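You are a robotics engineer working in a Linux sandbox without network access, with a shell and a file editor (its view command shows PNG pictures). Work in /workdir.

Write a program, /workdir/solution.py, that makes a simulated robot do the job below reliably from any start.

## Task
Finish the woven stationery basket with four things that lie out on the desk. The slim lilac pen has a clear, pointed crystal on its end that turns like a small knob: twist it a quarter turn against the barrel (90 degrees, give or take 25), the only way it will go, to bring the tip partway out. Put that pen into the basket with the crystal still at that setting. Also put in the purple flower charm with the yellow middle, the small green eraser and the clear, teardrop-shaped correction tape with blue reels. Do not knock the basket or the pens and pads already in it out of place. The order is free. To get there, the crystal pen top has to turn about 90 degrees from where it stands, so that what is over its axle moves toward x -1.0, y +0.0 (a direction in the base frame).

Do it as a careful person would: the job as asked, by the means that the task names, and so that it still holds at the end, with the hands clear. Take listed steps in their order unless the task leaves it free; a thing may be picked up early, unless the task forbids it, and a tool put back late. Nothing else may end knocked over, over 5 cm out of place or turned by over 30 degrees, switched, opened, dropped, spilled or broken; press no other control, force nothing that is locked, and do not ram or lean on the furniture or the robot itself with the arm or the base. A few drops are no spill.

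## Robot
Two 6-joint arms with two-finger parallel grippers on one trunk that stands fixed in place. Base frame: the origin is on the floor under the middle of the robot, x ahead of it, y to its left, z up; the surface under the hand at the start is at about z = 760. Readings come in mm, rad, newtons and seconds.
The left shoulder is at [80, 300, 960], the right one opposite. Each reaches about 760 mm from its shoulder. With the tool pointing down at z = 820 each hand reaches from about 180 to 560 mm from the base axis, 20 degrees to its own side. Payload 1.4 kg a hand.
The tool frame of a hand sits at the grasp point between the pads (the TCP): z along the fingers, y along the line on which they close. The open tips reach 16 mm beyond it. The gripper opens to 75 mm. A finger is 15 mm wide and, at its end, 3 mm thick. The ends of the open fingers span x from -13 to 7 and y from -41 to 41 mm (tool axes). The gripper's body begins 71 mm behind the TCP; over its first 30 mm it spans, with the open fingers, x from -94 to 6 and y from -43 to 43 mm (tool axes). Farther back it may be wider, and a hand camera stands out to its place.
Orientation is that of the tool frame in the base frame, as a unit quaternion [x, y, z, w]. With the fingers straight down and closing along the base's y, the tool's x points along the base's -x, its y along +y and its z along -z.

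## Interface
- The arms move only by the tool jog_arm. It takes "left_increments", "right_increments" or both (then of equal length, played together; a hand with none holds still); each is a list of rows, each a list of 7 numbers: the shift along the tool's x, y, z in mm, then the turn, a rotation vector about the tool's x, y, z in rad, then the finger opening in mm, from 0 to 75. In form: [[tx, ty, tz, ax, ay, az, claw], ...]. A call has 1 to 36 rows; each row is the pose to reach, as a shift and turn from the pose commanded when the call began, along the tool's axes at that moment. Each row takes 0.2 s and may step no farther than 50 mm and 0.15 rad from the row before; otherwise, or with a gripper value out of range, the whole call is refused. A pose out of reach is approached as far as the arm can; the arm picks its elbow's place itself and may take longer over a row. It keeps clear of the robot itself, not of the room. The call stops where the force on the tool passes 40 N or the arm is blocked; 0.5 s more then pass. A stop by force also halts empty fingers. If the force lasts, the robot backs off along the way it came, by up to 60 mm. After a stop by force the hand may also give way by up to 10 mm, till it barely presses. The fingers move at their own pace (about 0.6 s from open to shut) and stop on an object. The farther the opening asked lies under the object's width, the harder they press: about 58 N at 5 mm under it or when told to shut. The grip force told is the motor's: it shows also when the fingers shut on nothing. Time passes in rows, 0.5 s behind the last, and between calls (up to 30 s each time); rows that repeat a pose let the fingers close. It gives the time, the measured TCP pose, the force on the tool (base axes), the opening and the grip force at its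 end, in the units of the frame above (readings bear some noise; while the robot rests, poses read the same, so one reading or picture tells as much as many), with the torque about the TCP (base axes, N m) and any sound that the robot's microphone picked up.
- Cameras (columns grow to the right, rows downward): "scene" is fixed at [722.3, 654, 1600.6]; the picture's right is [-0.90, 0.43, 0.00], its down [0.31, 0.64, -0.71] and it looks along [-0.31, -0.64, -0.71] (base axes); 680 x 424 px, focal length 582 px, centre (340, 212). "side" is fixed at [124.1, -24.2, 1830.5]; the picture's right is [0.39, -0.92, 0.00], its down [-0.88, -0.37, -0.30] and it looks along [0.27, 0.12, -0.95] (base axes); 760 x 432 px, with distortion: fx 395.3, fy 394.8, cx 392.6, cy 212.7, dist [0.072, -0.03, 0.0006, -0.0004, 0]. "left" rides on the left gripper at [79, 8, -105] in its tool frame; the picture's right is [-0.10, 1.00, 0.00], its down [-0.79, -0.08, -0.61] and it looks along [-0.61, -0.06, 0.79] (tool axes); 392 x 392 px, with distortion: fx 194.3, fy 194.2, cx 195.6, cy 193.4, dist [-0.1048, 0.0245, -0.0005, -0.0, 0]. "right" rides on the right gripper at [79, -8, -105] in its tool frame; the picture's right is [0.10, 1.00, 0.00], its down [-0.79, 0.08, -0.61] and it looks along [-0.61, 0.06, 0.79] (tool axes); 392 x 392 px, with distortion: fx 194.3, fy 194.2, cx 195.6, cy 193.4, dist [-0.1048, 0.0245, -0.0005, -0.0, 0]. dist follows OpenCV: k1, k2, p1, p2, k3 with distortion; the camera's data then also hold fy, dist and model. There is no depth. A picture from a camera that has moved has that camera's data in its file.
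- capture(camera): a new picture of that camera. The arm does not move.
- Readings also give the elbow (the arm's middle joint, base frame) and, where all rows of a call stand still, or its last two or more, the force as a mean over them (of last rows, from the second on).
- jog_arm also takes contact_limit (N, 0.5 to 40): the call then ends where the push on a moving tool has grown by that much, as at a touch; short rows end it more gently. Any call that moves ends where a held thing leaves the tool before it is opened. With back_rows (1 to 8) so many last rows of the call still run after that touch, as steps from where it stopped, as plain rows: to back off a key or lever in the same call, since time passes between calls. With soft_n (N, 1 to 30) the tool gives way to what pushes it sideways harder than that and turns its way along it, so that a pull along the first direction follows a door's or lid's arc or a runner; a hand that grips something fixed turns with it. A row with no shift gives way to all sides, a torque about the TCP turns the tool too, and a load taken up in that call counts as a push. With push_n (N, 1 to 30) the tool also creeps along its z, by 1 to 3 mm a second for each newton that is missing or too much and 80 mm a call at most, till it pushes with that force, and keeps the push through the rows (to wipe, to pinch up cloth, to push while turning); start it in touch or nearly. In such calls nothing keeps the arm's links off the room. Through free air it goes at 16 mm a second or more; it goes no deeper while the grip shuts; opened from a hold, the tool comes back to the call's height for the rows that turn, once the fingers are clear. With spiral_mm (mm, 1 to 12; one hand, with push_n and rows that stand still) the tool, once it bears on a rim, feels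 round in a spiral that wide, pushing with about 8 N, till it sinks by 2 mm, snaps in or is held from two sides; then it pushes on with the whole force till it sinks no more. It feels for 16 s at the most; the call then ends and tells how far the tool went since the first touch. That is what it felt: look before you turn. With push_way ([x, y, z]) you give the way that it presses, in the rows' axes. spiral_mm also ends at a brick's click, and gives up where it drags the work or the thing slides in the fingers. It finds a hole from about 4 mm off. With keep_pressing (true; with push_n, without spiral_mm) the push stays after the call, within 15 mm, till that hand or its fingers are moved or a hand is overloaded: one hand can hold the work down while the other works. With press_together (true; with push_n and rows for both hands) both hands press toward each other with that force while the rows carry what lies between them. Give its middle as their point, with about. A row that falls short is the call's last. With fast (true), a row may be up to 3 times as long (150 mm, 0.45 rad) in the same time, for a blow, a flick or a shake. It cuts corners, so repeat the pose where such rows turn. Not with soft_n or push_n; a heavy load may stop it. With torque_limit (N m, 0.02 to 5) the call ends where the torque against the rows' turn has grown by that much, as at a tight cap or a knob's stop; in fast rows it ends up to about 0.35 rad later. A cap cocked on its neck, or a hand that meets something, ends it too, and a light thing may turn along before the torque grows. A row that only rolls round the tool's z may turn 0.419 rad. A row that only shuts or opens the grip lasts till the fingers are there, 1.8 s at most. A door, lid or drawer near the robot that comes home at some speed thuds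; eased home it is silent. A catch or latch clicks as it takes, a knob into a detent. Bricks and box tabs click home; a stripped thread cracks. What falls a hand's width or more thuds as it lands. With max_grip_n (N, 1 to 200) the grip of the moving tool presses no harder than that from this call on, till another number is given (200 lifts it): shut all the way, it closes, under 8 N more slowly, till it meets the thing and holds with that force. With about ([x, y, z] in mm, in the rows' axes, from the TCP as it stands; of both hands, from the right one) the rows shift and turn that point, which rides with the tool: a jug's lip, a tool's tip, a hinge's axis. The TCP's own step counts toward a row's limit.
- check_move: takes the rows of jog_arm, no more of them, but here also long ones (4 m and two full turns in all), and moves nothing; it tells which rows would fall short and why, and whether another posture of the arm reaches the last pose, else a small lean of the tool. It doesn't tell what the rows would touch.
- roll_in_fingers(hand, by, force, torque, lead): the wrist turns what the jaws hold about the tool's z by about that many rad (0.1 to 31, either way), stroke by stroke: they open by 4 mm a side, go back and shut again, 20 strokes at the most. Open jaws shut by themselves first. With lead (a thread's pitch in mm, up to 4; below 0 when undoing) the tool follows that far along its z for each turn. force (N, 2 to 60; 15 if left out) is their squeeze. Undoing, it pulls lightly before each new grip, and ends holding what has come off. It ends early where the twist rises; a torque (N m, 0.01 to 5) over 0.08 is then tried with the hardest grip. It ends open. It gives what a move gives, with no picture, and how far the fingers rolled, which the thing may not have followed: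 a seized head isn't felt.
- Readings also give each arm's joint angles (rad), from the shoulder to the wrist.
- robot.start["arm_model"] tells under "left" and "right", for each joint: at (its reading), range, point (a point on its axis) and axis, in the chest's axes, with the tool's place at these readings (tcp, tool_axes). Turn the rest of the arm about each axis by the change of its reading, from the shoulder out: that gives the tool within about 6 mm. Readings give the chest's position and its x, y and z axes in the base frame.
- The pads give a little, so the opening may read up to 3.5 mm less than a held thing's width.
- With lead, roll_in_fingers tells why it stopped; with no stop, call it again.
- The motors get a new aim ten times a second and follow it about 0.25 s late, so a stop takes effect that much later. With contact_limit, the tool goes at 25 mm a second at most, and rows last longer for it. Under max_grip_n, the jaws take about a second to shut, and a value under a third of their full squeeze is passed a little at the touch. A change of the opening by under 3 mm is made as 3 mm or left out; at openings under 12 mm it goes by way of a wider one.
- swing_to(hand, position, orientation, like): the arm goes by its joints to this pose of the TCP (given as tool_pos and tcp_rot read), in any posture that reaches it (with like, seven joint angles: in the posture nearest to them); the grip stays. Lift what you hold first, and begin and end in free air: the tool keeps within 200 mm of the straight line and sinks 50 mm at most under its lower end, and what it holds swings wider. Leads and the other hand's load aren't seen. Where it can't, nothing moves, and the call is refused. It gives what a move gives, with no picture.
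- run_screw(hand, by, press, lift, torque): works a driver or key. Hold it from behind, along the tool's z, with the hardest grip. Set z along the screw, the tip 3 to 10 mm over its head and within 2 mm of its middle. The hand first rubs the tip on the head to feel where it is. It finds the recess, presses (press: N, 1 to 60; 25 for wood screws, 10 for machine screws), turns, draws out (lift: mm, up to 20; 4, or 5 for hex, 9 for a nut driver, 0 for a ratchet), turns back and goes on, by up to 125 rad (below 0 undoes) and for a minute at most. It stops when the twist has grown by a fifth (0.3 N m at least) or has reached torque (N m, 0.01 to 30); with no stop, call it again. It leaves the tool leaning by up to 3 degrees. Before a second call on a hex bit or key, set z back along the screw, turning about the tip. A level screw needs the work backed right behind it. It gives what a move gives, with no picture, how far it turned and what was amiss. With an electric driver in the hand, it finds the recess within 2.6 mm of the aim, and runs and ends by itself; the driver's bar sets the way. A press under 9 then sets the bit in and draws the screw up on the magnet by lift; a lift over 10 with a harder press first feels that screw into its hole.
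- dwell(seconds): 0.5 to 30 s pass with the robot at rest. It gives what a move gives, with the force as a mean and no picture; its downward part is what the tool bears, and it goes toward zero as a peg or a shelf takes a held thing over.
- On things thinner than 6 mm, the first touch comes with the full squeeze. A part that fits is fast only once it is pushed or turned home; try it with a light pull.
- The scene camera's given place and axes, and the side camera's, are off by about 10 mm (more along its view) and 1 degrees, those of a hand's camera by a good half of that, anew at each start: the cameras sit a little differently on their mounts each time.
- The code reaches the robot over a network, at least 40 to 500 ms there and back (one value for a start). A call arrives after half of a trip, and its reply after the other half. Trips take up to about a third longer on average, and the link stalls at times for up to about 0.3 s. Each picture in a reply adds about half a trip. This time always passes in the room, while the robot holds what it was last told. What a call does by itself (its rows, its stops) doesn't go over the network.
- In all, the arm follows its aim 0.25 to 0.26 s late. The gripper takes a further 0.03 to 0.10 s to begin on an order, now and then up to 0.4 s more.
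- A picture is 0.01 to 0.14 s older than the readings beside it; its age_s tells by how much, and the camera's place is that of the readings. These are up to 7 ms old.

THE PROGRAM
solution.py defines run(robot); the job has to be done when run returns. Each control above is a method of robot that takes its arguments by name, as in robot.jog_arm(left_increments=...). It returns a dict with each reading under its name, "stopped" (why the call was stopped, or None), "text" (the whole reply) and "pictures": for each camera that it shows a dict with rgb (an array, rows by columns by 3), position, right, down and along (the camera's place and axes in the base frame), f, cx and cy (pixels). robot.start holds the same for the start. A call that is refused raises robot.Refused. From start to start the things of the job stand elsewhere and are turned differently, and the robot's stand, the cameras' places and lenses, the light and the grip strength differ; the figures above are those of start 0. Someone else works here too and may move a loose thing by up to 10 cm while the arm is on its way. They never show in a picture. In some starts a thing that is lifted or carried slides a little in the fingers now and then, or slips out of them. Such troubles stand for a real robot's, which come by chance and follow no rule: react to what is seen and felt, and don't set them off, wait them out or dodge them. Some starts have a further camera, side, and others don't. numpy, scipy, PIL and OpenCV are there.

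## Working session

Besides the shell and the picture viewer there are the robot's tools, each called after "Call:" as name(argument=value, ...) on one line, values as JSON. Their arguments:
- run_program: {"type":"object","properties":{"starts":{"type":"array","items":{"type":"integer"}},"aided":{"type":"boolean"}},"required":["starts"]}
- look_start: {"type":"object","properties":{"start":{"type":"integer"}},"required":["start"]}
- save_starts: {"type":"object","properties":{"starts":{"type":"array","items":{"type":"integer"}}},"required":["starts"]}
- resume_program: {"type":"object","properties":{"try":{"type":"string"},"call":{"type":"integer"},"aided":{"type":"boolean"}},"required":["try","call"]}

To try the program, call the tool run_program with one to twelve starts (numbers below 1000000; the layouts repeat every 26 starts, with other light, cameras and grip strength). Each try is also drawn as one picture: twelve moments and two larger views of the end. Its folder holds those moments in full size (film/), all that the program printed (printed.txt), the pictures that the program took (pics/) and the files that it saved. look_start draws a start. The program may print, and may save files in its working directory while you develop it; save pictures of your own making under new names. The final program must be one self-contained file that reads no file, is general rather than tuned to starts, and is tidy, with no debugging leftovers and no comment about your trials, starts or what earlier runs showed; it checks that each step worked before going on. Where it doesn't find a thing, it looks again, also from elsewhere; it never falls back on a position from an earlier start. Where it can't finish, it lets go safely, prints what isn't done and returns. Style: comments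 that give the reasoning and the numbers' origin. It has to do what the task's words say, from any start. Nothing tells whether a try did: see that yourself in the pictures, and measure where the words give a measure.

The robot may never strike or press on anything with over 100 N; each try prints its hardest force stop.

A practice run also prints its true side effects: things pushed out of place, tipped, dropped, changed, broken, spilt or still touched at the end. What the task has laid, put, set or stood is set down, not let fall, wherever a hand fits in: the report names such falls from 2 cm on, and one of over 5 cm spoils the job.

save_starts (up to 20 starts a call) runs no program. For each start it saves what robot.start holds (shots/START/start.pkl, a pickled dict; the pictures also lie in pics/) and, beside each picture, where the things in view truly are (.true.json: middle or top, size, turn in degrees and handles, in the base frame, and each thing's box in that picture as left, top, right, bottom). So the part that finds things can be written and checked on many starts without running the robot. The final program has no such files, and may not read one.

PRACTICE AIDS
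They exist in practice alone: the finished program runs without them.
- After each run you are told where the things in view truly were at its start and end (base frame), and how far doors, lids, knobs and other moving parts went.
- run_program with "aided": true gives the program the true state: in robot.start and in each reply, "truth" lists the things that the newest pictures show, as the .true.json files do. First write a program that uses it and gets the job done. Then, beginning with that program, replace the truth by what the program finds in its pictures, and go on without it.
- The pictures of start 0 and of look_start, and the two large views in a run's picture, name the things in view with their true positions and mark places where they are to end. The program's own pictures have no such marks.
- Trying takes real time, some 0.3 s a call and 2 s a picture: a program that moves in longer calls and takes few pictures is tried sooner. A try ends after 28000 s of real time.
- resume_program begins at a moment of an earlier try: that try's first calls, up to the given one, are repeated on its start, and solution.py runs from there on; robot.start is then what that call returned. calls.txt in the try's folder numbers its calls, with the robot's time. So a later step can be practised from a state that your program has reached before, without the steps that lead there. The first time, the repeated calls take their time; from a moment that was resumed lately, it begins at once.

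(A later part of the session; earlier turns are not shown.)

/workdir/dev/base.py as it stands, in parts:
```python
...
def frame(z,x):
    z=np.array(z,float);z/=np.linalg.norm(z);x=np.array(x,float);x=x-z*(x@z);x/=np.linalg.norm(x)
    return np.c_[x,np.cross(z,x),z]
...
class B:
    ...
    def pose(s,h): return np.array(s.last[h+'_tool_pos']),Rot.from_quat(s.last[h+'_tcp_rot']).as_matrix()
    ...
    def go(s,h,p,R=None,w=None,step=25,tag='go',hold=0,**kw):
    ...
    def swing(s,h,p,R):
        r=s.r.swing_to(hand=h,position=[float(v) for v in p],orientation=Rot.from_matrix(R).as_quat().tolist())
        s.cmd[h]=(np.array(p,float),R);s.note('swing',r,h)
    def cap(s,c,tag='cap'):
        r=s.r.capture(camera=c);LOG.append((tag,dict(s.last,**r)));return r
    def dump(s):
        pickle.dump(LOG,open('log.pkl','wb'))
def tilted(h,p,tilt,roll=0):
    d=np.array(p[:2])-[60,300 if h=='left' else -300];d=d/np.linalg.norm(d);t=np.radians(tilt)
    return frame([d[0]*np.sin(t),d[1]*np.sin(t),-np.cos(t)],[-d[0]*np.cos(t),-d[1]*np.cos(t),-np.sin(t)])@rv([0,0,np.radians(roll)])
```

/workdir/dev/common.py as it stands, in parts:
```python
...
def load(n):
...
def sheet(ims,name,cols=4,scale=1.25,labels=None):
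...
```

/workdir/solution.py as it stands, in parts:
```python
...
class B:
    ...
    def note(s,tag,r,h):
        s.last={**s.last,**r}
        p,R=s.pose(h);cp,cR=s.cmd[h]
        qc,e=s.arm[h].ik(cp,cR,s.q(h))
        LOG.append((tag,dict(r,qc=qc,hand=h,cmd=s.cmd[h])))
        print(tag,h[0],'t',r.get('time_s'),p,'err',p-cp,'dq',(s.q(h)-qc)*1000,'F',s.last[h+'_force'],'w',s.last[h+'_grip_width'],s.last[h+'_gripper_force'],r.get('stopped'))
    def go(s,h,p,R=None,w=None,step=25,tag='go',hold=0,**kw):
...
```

View /workdir/view/a.png

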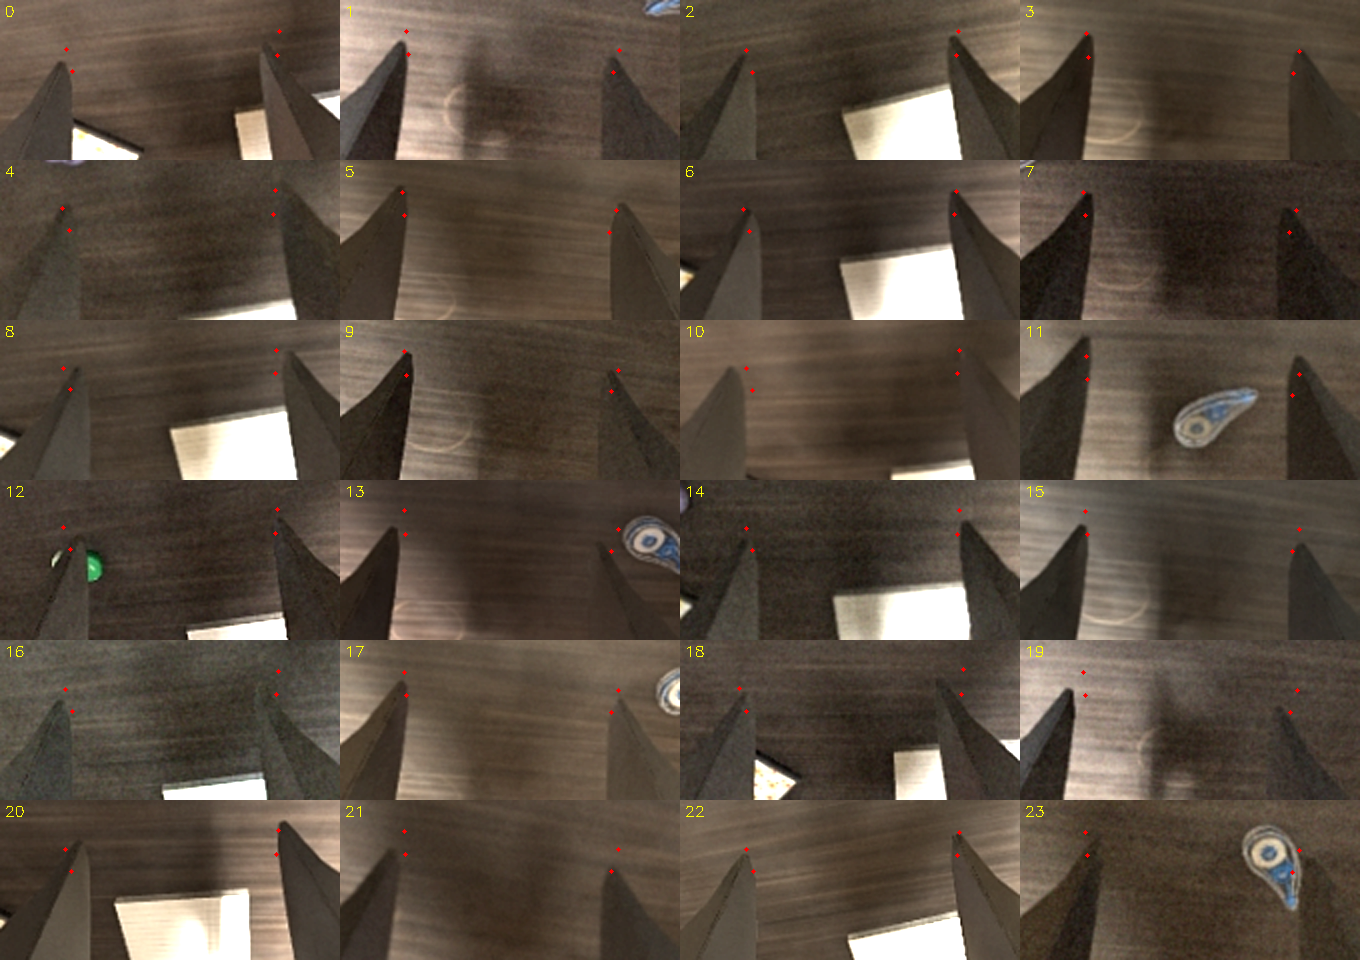

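```bash
cd /workdir; cat dev/base.py > solution.py; cat >> solution.py <<'E'
def run(robot):
    b=B(robot)
    try:
        L='left';R='right'
        bas=np.array([633,-55,0.])
        b.swing(L,[400,300,900],frame([0,0,-1],[-1,0,0]))
        b.swing(R,[400,-300,900],frame([0,0,-1],[-1,0,0]))
        # finger shape
        b.go(L,[400,90,900],frame([0,0,-1],[0.0,1,0]),w=75)
        b.go(R,[330,-60,930],frame([0.3,0.6,-0.7],[0,0,-1]));b.cap(R);b.cap(L)
        b.go(L,[400,90,880],frame([0,0,-1],[-1.0,0.3,0]),w=75);b.cap(R)
        b.go(L,[400,90,880],w=0,hold=3);b.cap(R)
        b.go(R,[400,-300,900],frame([0,0,-1],[-1,0,0]),w=0)
        out=[]
        for h,angs in ((L,(180,155,130,110)),(R,(205,230,250))):
            for a in angs:
                for rad in (160,175,190,205):
                    p=bas+rad*np.array([np.cos(np.radians(a)),np.sin(np.radians(a)),0]);p[2]=885
                    r=np.linalg.norm(p[:2]-[60,300 if h==L else -300])
                    Rm=tilted(h,p,max(0,(r-420)*0.2+3))
                    b.go(h,p,Rm,hold=1)
                    rr=b.go(h,[p[0],p[1],800],step=6,contact_limit=2.5,tag='touch')
                    pp,RR=b.pose(h);tip=pp+RR@[-3,0,16]
                    d=tip-bas
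                    out.append((a,rad,round(np.hypot(d[0],d[1]),1),round(tip[2],1),rr['stopped'] is not None))
                    b.swing(h,p,Rm)
            b.go(h,[400,300 if h==L else -300,900],frame([0,0,-1],[-1,0,0]))
        for o in out: print(*o)
    finally: b.dump()
E
```

```text
(no output)
```

Call:
run_program(starts=[13], aided=true)

```text
start 13: the program ran to its end; ended at 121 s after 97 calls; force stops 0; side effects: none; picture: runs/005_start13/film.png
truly, at the start (base frame, mm): lilac crystal pen middle [280.0, -123.0, 764.0], turned 0.0 degrees; crystal pen top middle [281.0, -211.0, 766.0], turned to 0.0 degrees (shut 0.0, open 180.0); woven basket middle [633.0, -55.0, 809.0], turned -90.0 degrees; flower charm middle [395.0, 95.0, 766.0], turned 104.0 degrees; marbled eraser middle [386.0, 221.0, 765.0], turned 83.0 degrees; correction tape middle [247.0, -274.0, 766.0], turned -96.0 degrees; order pad middle [535.0, 290.0, 764.0], turned -86.0 degrees; correction tape takeup reel middle [249.0, -274.0, 765.0], turned to -0.0 degrees (shut 0.0, open 360.0); correction tape supply reel middle [230.0, -272.0, 765.0], turned to -0.0 degrees (shut 0.0, open 360.0); cream note card middle [490.0, 440.0, 761.0], turned -90.0 degrees; floral pocket mirror middle [491.0, 105.0, 765.0], turned -130.0 degrees; long marker cap middle [521.0, -118.0, 775.0], turned 83.0 degrees; green note card middle [590.0, 440.0, 761.0], turned -90.0 degrees; white pencil middle [575.0, -113.0, 774.0], turned 83.0 degrees; empty tape core middle [650.0, -350.0, 767.0], turned -90.0 degrees; black twin marker middle [586.0, -126.0, 775.0], turned 83.0 degrees
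truly, at the end (base frame, mm): lilac crystal pen middle [280.0, -123.0, 764.0], turned 0.0 degrees; crystal pen top middle [281.0, -211.0, 766.0], turned to 0.0 degrees (shut 0.0, open 180.0); woven basket middle [633.0, -55.0, 809.0], turned -90.0 degrees; flower charm middle [395.0, 95.0, 766.0], turned 104.0 degrees; marbled eraser middle [386.0, 221.0, 765.0], turned 83.0 degrees; correction tape middle [247.0, -274.0, 766.0], turned -96.0 degrees; order pad middle [535.0, 290.0, 764.0], turned -86.0 degrees; correction tape takeup reel middle [249.0, -274.0, 765.0], turned to -0.0 degrees (shut 0.0, open 360.0); cream note card middle [490.0, 440.0, 761.0], turned -90.0 degrees; correction tape supply reel middle [230.0, -272.0, 765.0], turned to -0.0 degrees (shut 0.0, open 360.0); long marker cap middle [521.0, -118.0, 775.0], turned 83.0 degrees; floral pocket mirror middle [491.0, 105.0, 765.0], turned -130.0 degrees; green note card middle [590.0, 440.0, 761.0], turned -90.0 degrees; white pencil middle [575.0, -113.0, 774.0], turned 83.0 degrees; black twin marker middle [586.0, -126.0, 775.0], turned 83.0 degrees; flower sticky note pad middle [634.0, -188.0, 772.0], turned -90.0 degrees
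truly, parts that move: crystal pen top turns from 0 (shut) to 180 (open) degrees: 0 at the start, 0 to 0 on the way, 0 at the end; correction tape takeup reel turns from 0 (shut) to 360 (open) degrees: -0 at the start, -0 to -0 on the way, -0 at the end; correction tape supply reel turns from 0 (shut) to 360 (open) degrees: -0 at the start, -0 to -0 on the way, -0 at the end; grey floral bag clip lever turns from 0 (shut) to 20 (open) degrees: -0 at the start, -0 to -0 on the way, -0 at the end; lemon print bag clip lever turns from 0 (shut) to 20 (open) degrees: -0 at the start, -0 to -0 on the way, -0 at the end; blue pocket notebook cover turns from 0 (shut) to 175 (open) degrees: -0 at the start, -0 to -0 on the way, -0 at the end; rainbow pocket notebook cover turns from 0 (shut) to 175 (open) degrees: -0 at the start, -0 to -0 on the way, -0 at the end; biscuit clip lever turns from 0 (shut) to 16 (open) degrees: -0 at the start, -0 to -0 on the way, -0 at the end
t 110.2 [ 573.9 -218.4  887.6] err [0.8 1.  2.6] dq [ 2.9 -6.8  3.6 -5.8  2.1 -0.3] F [4.4, 1.4, 2.5] w 0.0 40.9 None
touch r t 111.6 [ 572.  -218.1  881.1] err [-1.1  1.3 81.1] dq [   3.   -88.  -168.6  252.6    2.1   -0.3] F [1.2, 0.9, 0.1] w 0.0 41.1 stopped in row 3 (right hand): the force on the tool changed by as much as was asked; the commanded pose now lies on the row's line, as far along as the tool got
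swing r t 112.5 [ 572.5 -218.5  883.9] err [-0.6  0.9 -1.1] dq [  1.   -7.   17.9 -13.    2.1  -0.3] F [-5.4, -0.5, -1.5] w 0.0 40.4 None
go r t 113.6 [ 566.6 -232.   883.6] err [-1.4  1.5 -1.4] dq [ 3.6 -0.3  6.  -2.4  0.1  1.7] F [-4.7, -0.4, -1.3] w 0.0 40.1 None
touch r t 114.9 [ 567.8 -232.3  882. ] err [-0.2  1.2 82. ] dq [   2.6  -81.2 -185.2  263.6    0.1    1.7] F [1.2, -0.3, 0.3] w 0.0 41.1 stopped in row 2 (right hand): the force on the tool changed by as much as was asked; the commanded pose now lies on the row's line, as far along as the tool got
swing r t 115.8 [ 567.  -232.4  882.7] err [-1.   1.1 -2.3] dq [ 2.6 -0.3  7.8 -6.3  0.1  1.7] F [-5.0, 0.2, -2.9] w 0.0 41.1 None
go r t 116.9 [ 562.2 -246.6  881.3] err [-0.7  1.  -3.7] dq [ 1.9  5.7  4.4 -4.5 -1.9 -2.3] F [-3.8, 0.7, -0.6] w 0.0 40.6 None
touch r t 118.0 [ 561.2 -246.2  879.1] err [-1.7  1.4 79.1] dq [   3.9  -75.  -185.4  269.1    0.1   -0.3] F [-1.9, -0.4, -0.8] w 0.0 41.2 stopped in row 2 (right hand): the force on the tool changed by as much as was asked; the commanded pose now lies on the row's line, as far along as the tool got
swing r t 119.0 [ 561.9 -246.5  882.8] err [-1.   1.1 -2.2] dq [ 1.9  5.5 -2.2  3.2  0.1 -0.3] F [-4.7, -0.1, -1.6] w 0.0 40.7 None
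go r t 121.1 [ 402.  -298.   896.7] err [ 2.   2.  -3.3] dq [ 4.6 13.  -5.7 -3.9  0.2  2.6] F [3.8, 0.6, 0.5] w 0.0 40.6 None
180 160 151.3 875.5 True
180 175 167.6 854.5 True
180 190 183.4 861.6 True
180 205 198.8 853.9 True
155 160 152.9 865.9 True
155 175 167.0 860.8 True
155 190 182.3 860.4 True
155 205 199.1 863.2 True
130 160 154.4 876.4 True
130 175 166.9 863.6 True
130 190 184.9 858.8 True
130 205 198.8 862.4 True
110 160 151.7 877.3 True
110 175 168.6 868.5 True
110 190 182.4 862.8 True
110 205 198.9 862.4 True
205 160 156.6 874.7 True
205 175 167.1 871.2 True
205 190 185.8 850.6 True
205 205 201.2 850.9 True
230 160 154.2 873.5 True
230 175 169.6 865.0 True
230 190 185.3 862.6 True
230 205 200.8 858.7 True
250 160 153.6 876.8 True
250 175 169.9 867.6 True
250 190 185.0 868.2 True
250 205 200.7 865.0 True
```

```bash
cd /workdir; python3 - <<'E'
s=open('solution.py').read()
a=s.index("        # finger shape");b=s.index("        out=[]")
s=s[:a]+"        b.open={L:0,R:0}\n"+s[b:]
s=s.replace("""                    rr=b.go(h,[p[0],p[1],800],step=6,contact_limit=2.5,tag='touch')
""","""                    b.go(h,[p[0],p[1],868],step=6);hit=False
                    base=b.pose(h)[0][2]-868
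                    for z in range(863,800,-5):
                        b.go(h,[p[0],p[1],z])
                        if b.pose(h)[0][2]-z>base+4: hit=True;break
""").replace("rr['stopped'] is not None","hit").replace("b.swing(h,p,Rm)","b.go(h,p,Rm)").replace("(160,175,190,205)","(155,170,185,200)")
open('solution.py','w').write(s)
E
cd dev; python3 -c "
from common import *
L=pickle.load(open('../runs/005_start13/log.pkl','rb'))
ims=[list(r['pictures'].values())[0]['rgb'] for t,r in L if t=='cap']
ims=[np.clip((i/255.)**0.6*255,0,255).astype(np.uint8) for i in ims]
sheet(ims,'a.png',4,1.25)
"
```

```text
(no output)
```

Call:
run_program(starts=[13])

```text
start 13: the program ran to its end; ended at 243 s after 227 calls; force stops 0; side effects: none; picture: runs/006_start13/film.png
truly, at the start (base frame, mm): lilac crystal pen middle [280.0, -123.0, 764.0], turned 0.0 degrees; crystal pen top middle [281.0, -211.0, 766.0], turned to 0.0 degrees (shut 0.0, open 180.0); woven basket middle [633.0, -55.0, 809.0], turned -90.0 degrees; flower charm middle [395.0, 95.0, 766.0], turned 104.0 degrees; marbled eraser middle [386.0, 221.0, 765.0], turned 83.0 degrees; correction tape middle [247.0, -274.0, 766.0], turned -96.0 degrees; order pad middle [535.0, 290.0, 764.0], turned -86.0 degrees; correction tape takeup reel middle [249.0, -274.0, 765.0], turned to -0.0 degrees (shut 0.0, open 360.0); correction tape supply reel middle [230.0, -272.0, 765.0], turned to -0.0 degrees (shut 0.0, open 360.0); cream note card middle [490.0, 440.0, 761.0], turned -90.0 degrees; floral pocket mirror middle [491.0, 105.0, 765.0], turned -130.0 degrees; long marker cap middle [521.0, -118.0, 775.0], turned 83.0 degrees; green note card middle [590.0, 440.0, 761.0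], turned -90.0 degrees; white pencil middle [575.0, -113.0, 774.0], turned 83.0 degrees; empty tape core middle [650.0, -350.0, 767.0], turned -90.0 degrees; black twin marker middle [586.0, -126.0, 775.0], turned 83.0 degrees
truly, at the end (base frame, mm): lilac crystal pen middle [280.0, -123.0, 764.0], turned 0.0 degrees; crystal pen top middle [281.0, -211.0, 766.0], turned to 0.0 degrees (shut 0.0, open 180.0); woven basket middle [632.0, -55.0, 809.0], turned -90.0 degrees; flower charm middle [395.0, 95.0, 766.0], turned 104.0 degrees; marbled eraser middle [386.0, 221.0, 765.0], turned 83.0 degrees; correction tape middle [247.0, -274.0, 766.0], turned -96.0 degrees; order pad middle [535.0, 290.0, 764.0], turned -86.0 degrees; correction tape takeup reel middle [249.0, -274.0, 765.0], turned to -0.0 degrees (shut 0.0, open 360.0); cream note card middle [490.0, 440.0, 761.0], turned -90.0 degrees; correction tape supply reel middle [230.0, -272.0, 765.0], turned to -0.0 degrees (shut 0.0, open 360.0); long marker cap middle [521.0, -118.0, 775.0], turned 83.0 degrees; floral pocket mirror middle [491.0, 105.0, 765.0], turned -130.0 degrees; green note card middle [590.0, 440.0, 761.0], turned -90.0 degrees; white pencil middle [575.0, -113.0, 774.0], turned 83.0 degrees; black twin marker middle [586.0, -126.0, 775.0], turned 83.0 degrees; flower sticky note pad middle [634.0, -188.0, 772.0], turned -90.0 degrees
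truly, parts that move: crystal pen top turns from 0 (shut) to 180 (open) degrees: 0 at the start, 0 to 0 on the way, 0 at the end; correction tape takeup reel turns from 0 (shut) to 360 (open) degrees: -0 at the start, -0 to -0 on the way, -0 at the end; correction tape supply reel turns from 0 (shut) to 360 (open) degrees: -0 at the start, -0 to -0 on the way, -0 at the end; lemon print bag clip lever turns from 0 (shut) to 20 (open) degrees: -0 at the start, -0 to -0 on the way, -0 at the end; grey floral bag clip lever turns from 0 (shut) to 20 (open) degrees: -0 at the start, -0 to -0 on the way, -0 at the end; blue pocket notebook cover turns from 0 (shut) to 175 (open) degrees: -0 at the start, -0 to -0 on the way, -0 at the end; rainbow pocket notebook cover turns from 0 (shut) to 175 (open) degrees: -0 at the start, -0 to -0 on the way, -0 at the end; biscuit clip lever turns from 0 (shut) to 16 (open) degrees: -0 at the start, -0 to -0 on the way, -0 at the end
2.8 -212.4  851.4] err [-2.1  2.3 -1.6] dq [ 4.6  0.1  6.6 -1.2  0.1 -0.3] F [-3.9, 0.1, 0.6] w 0.0 41.0 None
go r t 228.9 [ 573.8 -212.5  849. ] err [-1.1  2.2  1. ] dq [ 4.6 -6.3  4.3 -0.6  0.1 -0.3] F [1.5, 0.1, 1.0] w 0.0 40.7 None
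go r t 230.0 [ 570.5 -213.5  873.1] err [ -4.4   1.2 -11.9] dq [  3.6   9.7  26.1 -15.4   0.1  -2.3] F [0.3, 0.8, -2.1] w 0.0 40.5 None
go r t 231.1 [ 567.9 -228.1  875.8] err [-1.8  0.7 -9.2] dq [  1.   11.4  15.4 -12.5  -1.9  -0.3] F [4.7, 1.0, -0.7] w 0.0 40.3 None
go r t 232.5 [ 568.1 -227.8  864.3] err [-1.6  1.  -3.7] dq [ 1.   3.7  5.4 -2.8 -1.9 -0.3] F [0.3, 0.7, 0.3] w 0.0 40.8 None
go r t 233.3 [ 567.5 -228.3  860.4] err [-2.2  0.5 -2.6] dq [ 1.   0.5  8.1 -1.3 -1.9 -0.3] F [1.0, 0.6, -0.1] w 0.0 40.7 None
go r t 234.2 [ 568.4 -228.1  858.1] err [-1.3  0.7  0.1] dq [ 1.  -3.1  5.6 -0.2 -1.9 -0.3] F [6.7, 1.4, 0.2] w 0.0 41.0 None
go r t 235.1 [ 568.4 -228.5  854.4] err [-1.3  0.3  1.4] dq [ 1.  -7.1  7.5 -0.1 -1.9 -0.3] F [4.4, 0.9, 0.9] w 0.0 40.3 None
go r t 236.3 [ 565.1 -228.6  873.4] err [ -4.6   0.2 -11.6] dq [  1.    8.5  29.3 -15.5  -1.9  -0.3] F [-1.7, -0.6, -3.0] w 0.0 40.7 None
go r t 237.4 [ 562.7 -242.1  876.8] err [-1.9  0.8 -8.2] dq [  0.1   3.6  22.8 -20.1  -1.9  -0.3] F [4.1, 1.0, -1.2] w 0.0 40.9 None
go r t 238.8 [ 562.9 -241.5  866.2] err [-1.7  1.4 -1.8] dq [ 2.1 -2.   8.7 -4.2  0.1 -0.3] F [-8.7, -1.2, -1.0] w 0.0 41.3 None
go r t 239.7 [ 564.6 -241.7  866. ] err [0.  1.2 3. ] dq [ 2.1 -5.3  0.6  1.1 -1.9 -0.3] F [5.9, 0.7, 2.3] w 0.0 40.7 None
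go r t 240.6 [ 560.5 -242.4  876.4] err [-4.1  0.5 -8.6] dq [  0.1   3.6  24.8 -11.1  -1.9  -0.3] F [-2.8, -0.6, -2.0] w 0.0 41.3 None
go r t 242.7 [ 401.3 -299.   896. ] err [ 1.3  1.  -4. ] dq [ 2.6 12.1 -0.8 -6.9 -1.8 -0.4] F [4.8, 0.4, -0.2] w 0.0 41.1 None
180 155 145.4 799.2 False
180 170 162.0 844.2 True
180 185 177.0 842.4 True
180 200 192.0 847.0 True
155 155 144.6 844.6 True
155 170 159.7 840.6 True
155 185 175.9 840.3 True
155 200 191.1 838.9 True
130 155 140.0 817.8 True
130 170 161.0 841.4 True
130 185 175.9 840.1 True
130 200 192.9 844.2 True
110 155 143.4 804.6 False
110 170 161.6 847.2 True
110 185 178.1 844.5 True
110 200 192.9 840.8 True
205 155 146.2 795.0 False
205 170 164.0 840.4 True
205 185 179.3 846.8 True
205 200 195.4 840.6 True
230 155 142.7 798.9 False
230 170 163.9 843.7 True
230 185 179.4 840.7 True
230 200 195.2 838.9 True
250 155 148.0 797.4 False
250 170 163.9 835.5 True
250 185 181.1 840.7 True
250 200 195.1 852.1 True
```

View /workdir/view/a.png

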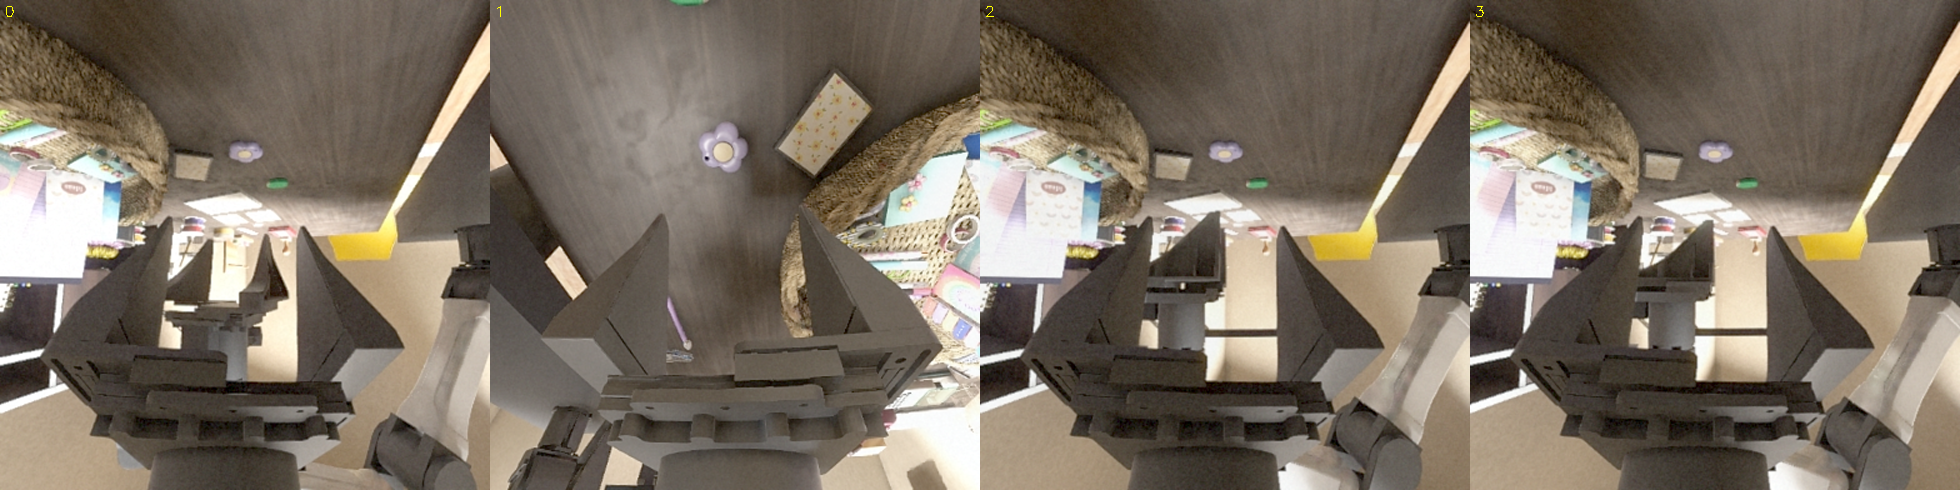

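```bash
cd /workdir/dev; python3 -c "
from common import *
L=pickle.load(open('../runs/006_start13/log.pkl','rb'))
line=''
for t,r in L[3:]:
    h=r['hand'];z=r[h+'_tool_pos'][2];c=r['cmd'][0][2]
    if c>880:
        if line: print(line)
        line=''
    else: line+=' %d:%.1f(%.0f)'%(c,z-c,r[h+'_force'][2])
"; head -12 ../runs/005_start13/calls.txt | cut -c1-200
```

```text
 868:8.8(2) 863:8.5(1) 858:7.8(2) 853:9.4(2) 848:8.5(2) 843:8.9(1) 838:8.7(2) 833:8.6(1) 828:9.2(2) 823:7.6(2) 818:7.8(3) 813:7.1(2) 808:8.3(1) 803:8.6(2)
 868:-1.5(0) 863:-1.1(-0) 858:0.5(-0) 853:4.2(1)
 868:-1.7(1) 863:1.1(0) 858:1.4(1) 853:2.7(2)
 868:-2.2(0) 863:0.0(-0) 858:2.7(2)
 868:0.0(1) 863:1.8(1) 858:3.8(1) 853:5.1(2)
 868:0.2(1) 863:0.2(1) 858:1.6(1) 853:3.9(0) 848:6.5(1)
 868:-3.7(1) 863:-1.5(1) 858:-0.8(-0) 853:1.7(0)
 868:-0.7(1) 863:-0.4(1) 858:1.7(1) 853:2.5(2) 848:5.6(1)
 868:7.8(1) 863:8.9(2) 858:8.0(2) 853:8.2(2) 848:7.3(2) 843:8.5(1) 838:8.8(3) 833:7.5(1) 828:8.4(1) 823:10.9(2) 818:12.8(2)
 868:-3.0(1) 863:-1.0(1) 858:0.1(0) 853:2.1(0)
 868:-2.5(1) 863:-2.6(0) 858:-0.3(1) 853:1.3(0) 848:6.1(1)
 868:-3.5(1) 863:-0.9(0) 858:0.7(0)
 868:10.1(2) 863:8.6(2) 858:9.1(2) 853:9.6(2) 848:9.0(2) 843:8.8(2) 838:8.6(3) 833:9.9(2) 828:9.6(2) 823:9.3(2) 818:8.7(2) 813:9.4(2) 808:10.8(2) 803:13.4(2)
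 868:-3.4(0) 863:-0.7(1) 858:1.7(1)
 868:-3.3(0) 863:-3.3(-0) 858:-0.9(-2) 853:4.3(0)
 868:-2.1(1) 863:-1.6(1) 858:-2.6(1) 853:1.8(1) 848:5.9(2)
 868:6.7(2) 863:6.7(2) 858:6.3(1) 853:7.5(3) 848:6.6(2) 843:8.2(3) 838:7.3(2) 833:7.9(2) 828:7.5(1) 823:7.9(3) 818:7.7(1) 813:7.9(2) 808:7.1(2) 803:6.9(3)
 868:-1.7(0) 863:-0.9(1) 858:-0.1(2) 853:2.7(2)
 868:0.2(1) 863:2.0(2) 858:4.3(2)
 868:-1.9(1) 863:0.1(-1) 858:1.8(1) 853:3.4(1)
 868:6.2(2) 863:7.7(1) 858:7.6(2) 853:6.5(2) 848:6.5(2) 843:7.5(2) 838:7.3(2) 833:7.1(2) 828:7.2(2) 823:7.9(1) 818:7.1(2) 813:7.1(1) 808:8.8(2) 803:10.1(3)
 868:-4.2(0) 863:-1.6(1) 858:0.4(1)
 868:-2.9(0) 863:-1.0(1) 858:0.2(1) 853:2.7(1)
 868:-2.9(0) 863:-1.6(1) 858:0.1(0) 853:1.2(0)
 868:7.5(2) 863:7.2(2) 858:7.3(1) 853:7.6(2) 848:7.4(3) 843:6.9(1) 838:7.5(2) 833:7.4(2) 828:7.8(3) 823:7.1(1) 818:7.3(4) 813:7.3(1) 808:7.9(1) 803:7.5(2)
 868:-5.6(1) 863:-4.7(1) 858:-3.3(1) 853:-1.6(1) 848:1.0(1)
 868:-3.7(0) 863:-2.6(-0) 858:0.1(0) 853:1.4(1)
 868:-1.8(-1) 863:3.0(2)
1 1.4 s swing_to
2 2.4 s swing_to
3 5.9 s jog_arm
4 9.1 s jog_arm
5 9.3 s capture
6 9.6 s capture
7 12.7 s jog_arm
8 12.9 s capture
9 14.9 s jog_arm
10 15.1 s capture
11 18.4 s jog_arm
12 20.7 s jog_arm
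```

```bash
cd /workdir; python3 - <<'E'
s=open('solution.py').read()
s=s.replace("p[2]=885","p[2]=905").replace("(r-420)*0.2+3","(r-400)*0.2+6").replace("[p[0],p[1],868],step=6","[p[0],p[1],863],step=10").replace("[2]-868","[2]-863").replace("range(863,800,-5)","range(857,790,-6)").replace("base+4","max(base,7)+5").replace("(155,170,185,200)","(165,180,195,210)").replace("(180,155,130,110)","(180,150,120)").replace("(205,230,250)","(210,240)")
s=s.replace("print(tag,h[0]","0 and print(tag,h[0]")
open('solution.py','w').write(s)
E
```

```text
(no output)
```

Call:
run_program(starts=[13], aided=true)

```text
start 13: the program ran to its end; ended at 233 s after 210 calls; force stops 0; side effects: none; picture: runs/007_start13/film.png
truly, at the start (base frame, mm): lilac crystal pen middle [280.0, -123.0, 764.0], turned 0.0 degrees; crystal pen top middle [281.0, -211.0, 766.0], turned to 0.0 degrees (shut 0.0, open 180.0); woven basket middle [633.0, -55.0, 809.0], turned -90.0 degrees; flower charm middle [395.0, 95.0, 766.0], turned 104.0 degrees; marbled eraser middle [386.0, 221.0, 765.0], turned 83.0 degrees; correction tape middle [247.0, -274.0, 766.0], turned -96.0 degrees; order pad middle [535.0, 290.0, 764.0], turned -86.0 degrees; correction tape takeup reel middle [249.0, -274.0, 765.0], turned to -0.0 degrees (shut 0.0, open 360.0); correction tape supply reel middle [230.0, -272.0, 765.0], turned to -0.0 degrees (shut 0.0, open 360.0); cream note card middle [490.0, 440.0, 761.0], turned -90.0 degrees; floral pocket mirror middle [491.0, 105.0, 765.0], turned -130.0 degrees; long marker cap middle [521.0, -118.0, 775.0], turned 83.0 degrees; green note card middle [590.0, 440.0, 761.0], turned -90.0 degrees; white pencil middle [575.0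, -113.0, 774.0], turned 83.0 degrees; empty tape core middle [650.0, -350.0, 767.0], turned -90.0 degrees; black twin marker middle [586.0, -126.0, 775.0], turned 83.0 degrees
truly, at the end (base frame, mm): lilac crystal pen middle [280.0, -123.0, 764.0], turned 0.0 degrees; crystal pen top middle [281.0, -211.0, 766.0], turned to 0.0 degrees (shut 0.0, open 180.0); woven basket middle [632.0, -55.0, 809.0], turned -90.0 degrees; flower charm middle [395.0, 95.0, 766.0], turned 104.0 degrees; marbled eraser middle [386.0, 221.0, 765.0], turned 83.0 degrees; correction tape middle [247.0, -274.0, 766.0], turned -96.0 degrees; order pad middle [535.0, 290.0, 764.0], turned -86.0 degrees; correction tape takeup reel middle [249.0, -274.0, 765.0], turned to -0.0 degrees (shut 0.0, open 360.0); cream note card middle [490.0, 440.0, 761.0], turned -90.0 degrees; correction tape supply reel middle [230.0, -272.0, 765.0], turned to -0.0 degrees (shut 0.0, open 360.0); long marker cap middle [520.0, -118.0, 775.0], turned 83.0 degrees; floral pocket mirror middle [491.0, 105.0, 765.0], turned -130.0 degrees; green note card middle [590.0, 440.0, 761.0], turned -90.0 degrees; white pencil middle [574.0, -113.0, 774.0], turned 83.0 degrees; black twin marker middle [585.0, -126.0, 775.0], turned 83.0 degrees; flower sticky note pad middle [633.0, -188.0, 772.0], turned -90.0 degrees
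truly, parts that move: crystal pen top turns from 0 (shut) to 180 (open) degrees: 0 at the start, 0 to 0 on the way, 0 at the end; correction tape takeup reel turns from 0 (shut) to 360 (open) degrees: -0 at the start, -0 to -0 on the way, -0 at the end; correction tape supply reel turns from 0 (shut) to 360 (open) degrees: -0 at the start, -0 to -0 on the way, -0 at the end; lemon print bag clip lever turns from 0 (shut) to 20 (open) degrees: -0 at the start, -0 to -0 on the way, -0 at the end; grey floral bag clip lever turns from 0 (shut) to 20 (open) degrees: -0 at the start, -0 to -0 on the way, -0 at the end; blue pocket notebook cover turns from 0 (shut) to 175 (open) degrees: -0 at the start, -0 to -0 on the way, -0 at the end; biscuit clip lever turns from 0 (shut) to 16 (open) degrees: -0 at the start, -0 to -0 on the way, -0 at the end
180 165 151.4 811.9 True
180 180 166.5 829.3 True
180 195 185.2 841.7 True
180 210 202.4 804.5 True
150 165 145.2 816.6 True
150 180 169.1 840.1 True
150 195 185.1 831.7 True
150 210 199.1 798.2 True
120 165 150.8 828.3 True
120 180 168.9 840.1 True
120 195 185.5 818.6 True
120 210 200.6 784.4 False
210 165 147.0 813.7 True
210 180 170.6 838.3 True
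210 195 188.8 824.9 True
210 210 202.3 805.4 True
240 165 151.7 809.9 True
240 180 166.9 836.8 True
240 195 186.7 834.8 True
240 210 204.0 790.1 True
```

```bash
cd /workdir/dev; python3 -c "
from common import *
L=pickle.load(open('../runs/004_start0/log.pkl','rb'))
C=[r for t,r in L if t=='cap']
ims=[]
for i in (1,7,15,12):
    im=list(C[i]['pictures'].values())[0]['rgb'][160:392,50:350]
    im=np.clip((im/255.)**0.5*300,0,255).astype(np.uint8)
    im=cv2.resize(im,None,fx=3,fy=3,interpolation=cv2.INTER_CUBIC)
    for u in range(50,350,20):
        cv2.line(im,((u-50)*3,0),((u-50)*3,8),(255,0,0),1);cv2.putText(im,str(u),((u-50)*3,20),0,0.4,(255,0,0))
    for v in range(160,392,20):
        cv2.line(im,(0,(v-160)*3),(8,(v-160)*3),(255,0,0),1);cv2.putText(im,str(v),(10,(v-160)*3+4),0,0.4,(255,0,0))
    ims.append(im)
sheet(ims[:2],'a.png',2,1)
"
```

```text
(no output)
```

View /workdir/view/a.png

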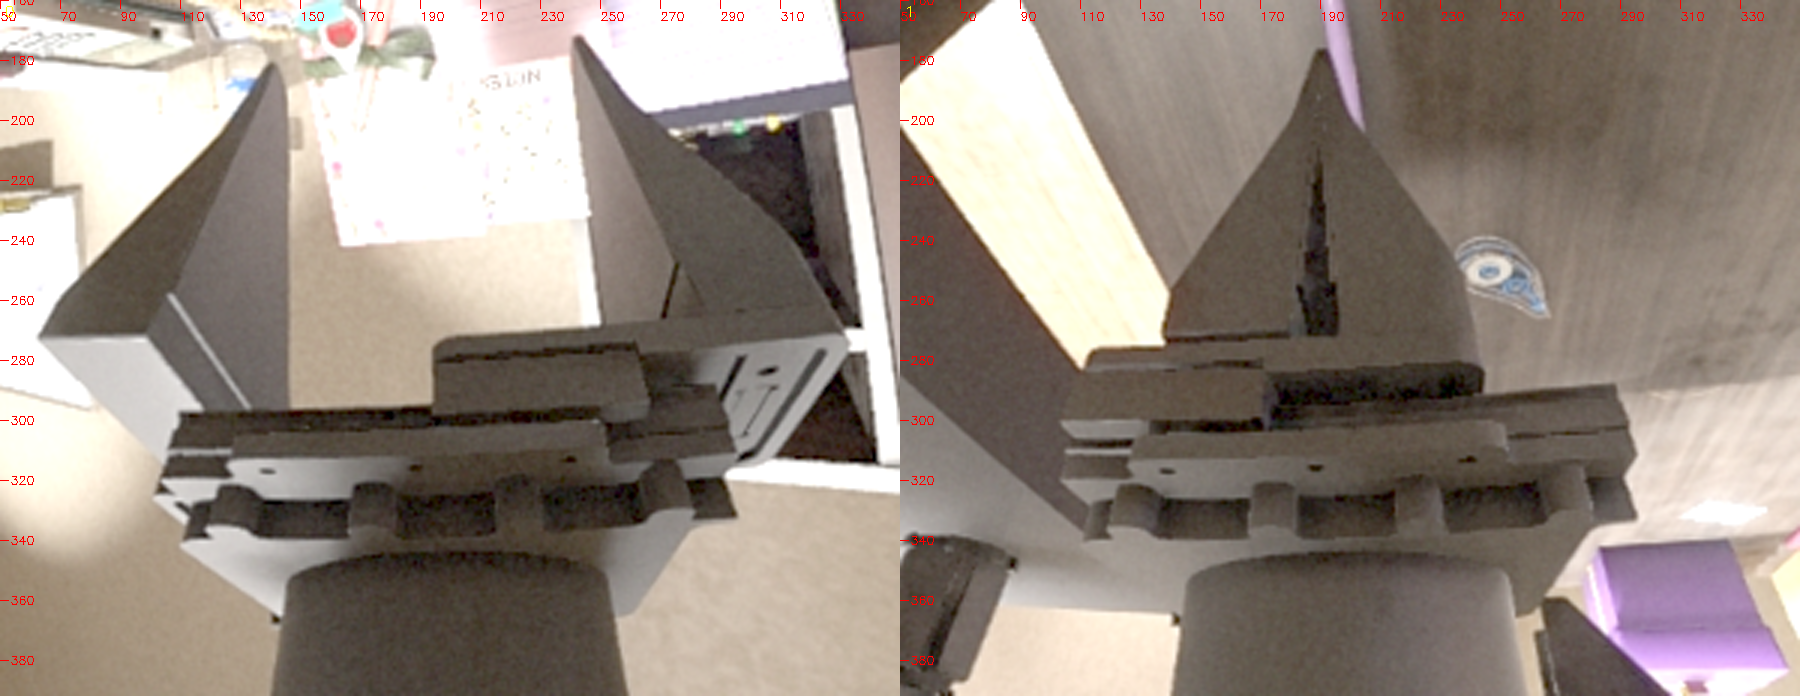

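```bash
cd /workdir/dev; cat >> common.py <<'E'
def rays(p,uv):
    K=np.array([[p['f'],0,p['cx']],[0,p.get('fy',p['f']),p['cy']],[0,0,1]])
    n=cv2.undistortPointsIter(np.asarray(uv,float).reshape(-1,1,2),K,np.asarray(p.get('dist',np.zeros(5)),float),None,None,(3,30,1e-9)).reshape(-1,2)
    return n[:,:1]*p['right']+n[:,1:]*p['down']+p['along']
E
python3 -c "
from common import *
np.set_printoptions(precision=1,suppress=True)
p=dict(position=np.array([79,8,-105.]),right=np.array([-.0953,.9954,.0023]),down=np.array([-.7866,-.0739,-.6129]),along=np.array([-.61,-.0603,.7901]),f=194.3,fy=194.2,cx=195.6,cy=193.4,dist=[-.1048,.0245,-.0005,0,0])
def tri(a,b,dy):
    r=rays(p,[a,b]); t=np.linalg.lstsq(np.c_[r[0],-r[1]],[0,dy,0],rcond=None)[0]; return p['position']+t[0]*r[0]
print('tipL',tri((141,181),(190,176),-37.5),'tipR',tri((242.5,171.5),(191,176),37.5))
print('base outer L',tri((63.5,272),(138,271),-37.5),'knee',tri((70,261),(139.5,259),-37.5),'base R',tri((333,273),(245,283),37.5))
# points on planes
def onplane(uv,ax,val):
    r=rays(p,[uv])[0]; return p['position']+r*(val-p['position'][ax])/r[ax]
for uv in [(141,181),(143.5,184),(145,190),(146,200),(146,240),(146,295),(134,200),(125,220),(106,258)]: print(uv,onplane(uv,1,-37.5))
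for uv in [(110,297),(288,289),(101,324),(295,332),(111,341)]: print(uv,onplane(uv,0,3),onplane(uv,0,-10))
"
```

```text
tipL [  1.2 -41.3  16.1] tipR [ 3.1 34.5 15.1]
base outer L [  2.3 -62.9 -59.4] knee [  0.3 -64.4 -51.9] base R [  0.7  58.4 -65.2]
(141, 181) [  7.3 -37.5   6.7]
(143.5, 184) [  2.7 -37.5   9.5]
(145, 190) [ -2.2 -37.5   8.8]
(146, 200) [ -8.4 -37.5   4.7]
(146, 240) [-26.3 -37.5 -18.2]
(146, 295) [-47.5 -37.5 -47.9]
(134, 200) [  6.7 -37.5 -13.4]
(125, 220) [  7.9 -37.5 -31.9]
(106, 258) [ 11.2 -37.5 -58.1]
(110, 297) [  3.  -34.5 -71.4] [-10.  -41.7 -65.7]
(288, 289) [  3.   36.5 -71.2] [-10.   41.3 -65.4]
(101, 324) [  3.  -34.7 -81.7] [-10.  -42.  -77.7]
(295, 332) [  3.   33.9 -86. ] [-10.   38.4 -82.7]
(111, 341) [  3.  -29.  -87.1] [-10.  -35.3 -84.1]
```

```bash
cd /workdir/dev; cat > place_opt.py <<'E'
import numpy as np, itertools
from scipy.spatial.transform import Rotation as Rot
np.set_printoptions(precision=1,suppress=True,linewidth=200)
L1,L2,L3=264.,252.2,74.
def ik(sg,p,R):
    x,z=R[...,0],R[...,2]
    W=p-166.9*z-44*x-[60,300*sg,960]
    az=np.arctan2(W[...,1],W[...,0]);e=np.stack([np.cos(az),np.sin(az),0*az],-1);n=np.stack([-np.sin(az),np.cos(az),0*az],-1)
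    yaw=np.arcsin(np.clip((z*n).sum(-1),-1,1));pitch=np.arctan2((z*e).sum(-1),z[...,2])%(2*np.pi)
    x0=np.cos(pitch)[...,None]*e-np.sin(pitch)[...,None]*np.array([0,0,1.])
    roll=np.arctan2((np.cross(x0,x)*z).sum(-1),(x0*x).sum(-1))
    r=np.hypot(W[...,0],W[...,1])-20-L3*np.sin(pitch);h=W[...,2]-L3*np.cos(pitch)
    D=np.hypot(r,h);b=np.arccos(np.clip((D*D-L1*L1-L2*L2)/(2*L1*L2),-1,1))
    q2=np.arctan2(r,h)-np.arctan2(L2*np.sin(b),L1+L2*np.cos(b));q3=b+0.240
    return np.stack([az,q2,q3,pitch-q2-q3,yaw,roll],-1),D
def hull(w):
    P=[]
    for s in (-1,1):
        for x,y,z in [(2,3,16),(6,8,-10),(-20,8,-10),(6,16,-31),(-35,16,-31),(4,26,-52),(-30,26,-52),(-65,26,-52),(4,24,-65),(-30,24,-65),(-65,24,-65),(-94,24,-65)]: P.append((x,s*(w/2+y),z))
        for x in (6,-27,-60,-94):
            for z in (-71,-86,-101): P.append((x,43*s,z))
    for x in (6,-94):
        for y in (-20,0,20): P+= [(x,y,-71),(x,y,-101)]
    for z in range(-115,-230,-18):
        for a in np.radians(range(0,360,30)): P.append((-44+31*np.cos(a),31*np.sin(a),z))
    for d in itertools.product((-16,16),(-24,24),(-16,16)): P.append(np.add((79,0,-105),d))
    P+=[(50,0,-115),(20,0,-120)]
    return np.array(P,float)
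def clear(P):
    r=np.hypot(P[...,0],P[...,1]);z=P[...,2]
    dr=np.maximum(np.abs(r-175)-10,0);dz=np.maximum(z-826,0)
    d=np.hypot(dr,dz)-16
    back=np.maximum(np.minimum(45-P[...,0]+0.3*(z-770),np.maximum(0-P[...,0]+0.3*(z-770),60-P[...,1])),0)
    return np.minimum(d,back).min(-1)
if __name__=='__main__':
  for w,extra,name in ((46,[(24,0,10),(-24,0,10)],'charm'),(8,[(88,0,12),(-60,0,12)],'pen')):
    H=np.vstack([hull(w+8),extra]);print(name)
    for bx,by in ((633,-55),(683,-55),(683,45),(733,45),(733,-5),(733,-55)):
        res=[]
        G=[(t,a,r) for t in range(15,70,4) for a in (-30,-15,0,15,30) for r in (-114,-102,-90,-75,-60,-45,45,60,75,90,102,114)]
        base=np.arctan2(by-300,bx-60)
        R=Rot.from_euler('ZYZ',[(base+np.radians(a),np.pi-np.radians(t),np.radians(r)) for t,a,r in G]).as_matrix()
        Pw=np.einsum('nij,kj->nki',R,H)
        mid=R@np.array([0,0,10.]);low=Pw[:,:,2].min(1)
        for dx in range(-90,21,10):
            for dy in range(-70,101,10):
                for lift in (0,10,20,30,40):
                    p=np.c_[dx-mid[:,0],dy-mid[:,1],775+lift-low]
                    q,D=ik(1,p+[bx,by,0],R)
                    ok=(D<511)&(np.abs(q[:,3])<1.48)&(np.abs(q[:,5])<2.0)
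                    if not ok.any(): continue
                    c=clear(Pw[ok]+p[ok][:,None]);i=np.flatnonzero(ok)[c.argmax()]
                    res.append((lift,c.max(),dx,dy,G[i],p[i,2]+mid[i,2]))
        for lift in (0,10,20,30,40):
            r=[x for x in res if x[0]==lift]
            if r:
                b=max(r,key=lambda x:x[1]);print((bx,by),'lift',lift,'best clear %.0f'%b[1],b[2:5],'z %.0f'%b[5],'n>=10:',sum(x[1]>=10 for x in r))
                if b[1]>18:break
E
time python3 place_opt.py
```

```text
charm
(633, -55) lift 0 best clear 30 (-50, -60, (35, -15, -102)) z 797 n>=10: 153
(683, -55) lift 0 best clear 30 (0, -50, (67, -15, 45)) z 814 n>=10: 80
(683, 45) lift 0 best clear 34 (-30, -50, (31, 0, -102)) z 795 n>=10: 154
(733, 45) lift 0 best clear 29 (10, -50, (67, -15, 45)) z 814 n>=10: 77
(733, -5) lift 0 best clear 23 (-20, -50, (67, -30, 45)) z 814 n>=10: 19
(733, -55) lift 0 best clear 5 (-50, -50, (67, -30, 45)) z 814 n>=10: 0
(733, -55) lift 10 best clear 10 (-20, -50, (67, 0, -114)) z 834 n>=10: 1
(733, -55) lift 20 best clear 19 (-20, -50, (67, 0, -114)) z 844 n>=10: 15
pen
(633, -55) lift 0 best clear 37 (-10, -70, (51, -15, 45)) z 825 n>=10: 151
(683, -55) lift 0 best clear 33 (-40, -70, (63, -30, 45)) z 831 n>=10: 85
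(683, 45) lift 0 best clear 38 (0, -70, (51, -15, 45)) z 825 n>=10: 164
(733, 45) lift 0 best clear 35 (-20, -70, (63, -30, 45)) z 831 n>=10: 78
(733, -5) lift 0 best clear 34 (-30, -70, (67, -30, 45)) z 833 n>=10: 28
(733, -55) lift 0 best clear 12 (-60, -70, (67, -30, 45)) z 833 n>=10: 2
(733, -55) lift 10 best clear 17 (-60, -70, (67, -30, 45)) z 843 n>=10: 31
(733, -55) lift 20 best clear 22 (-40, -50, (67, -30, 60)) z 836 n>=10: 88
real	0m51.334s
user	0m42.672s
sys	0m8.677s
```

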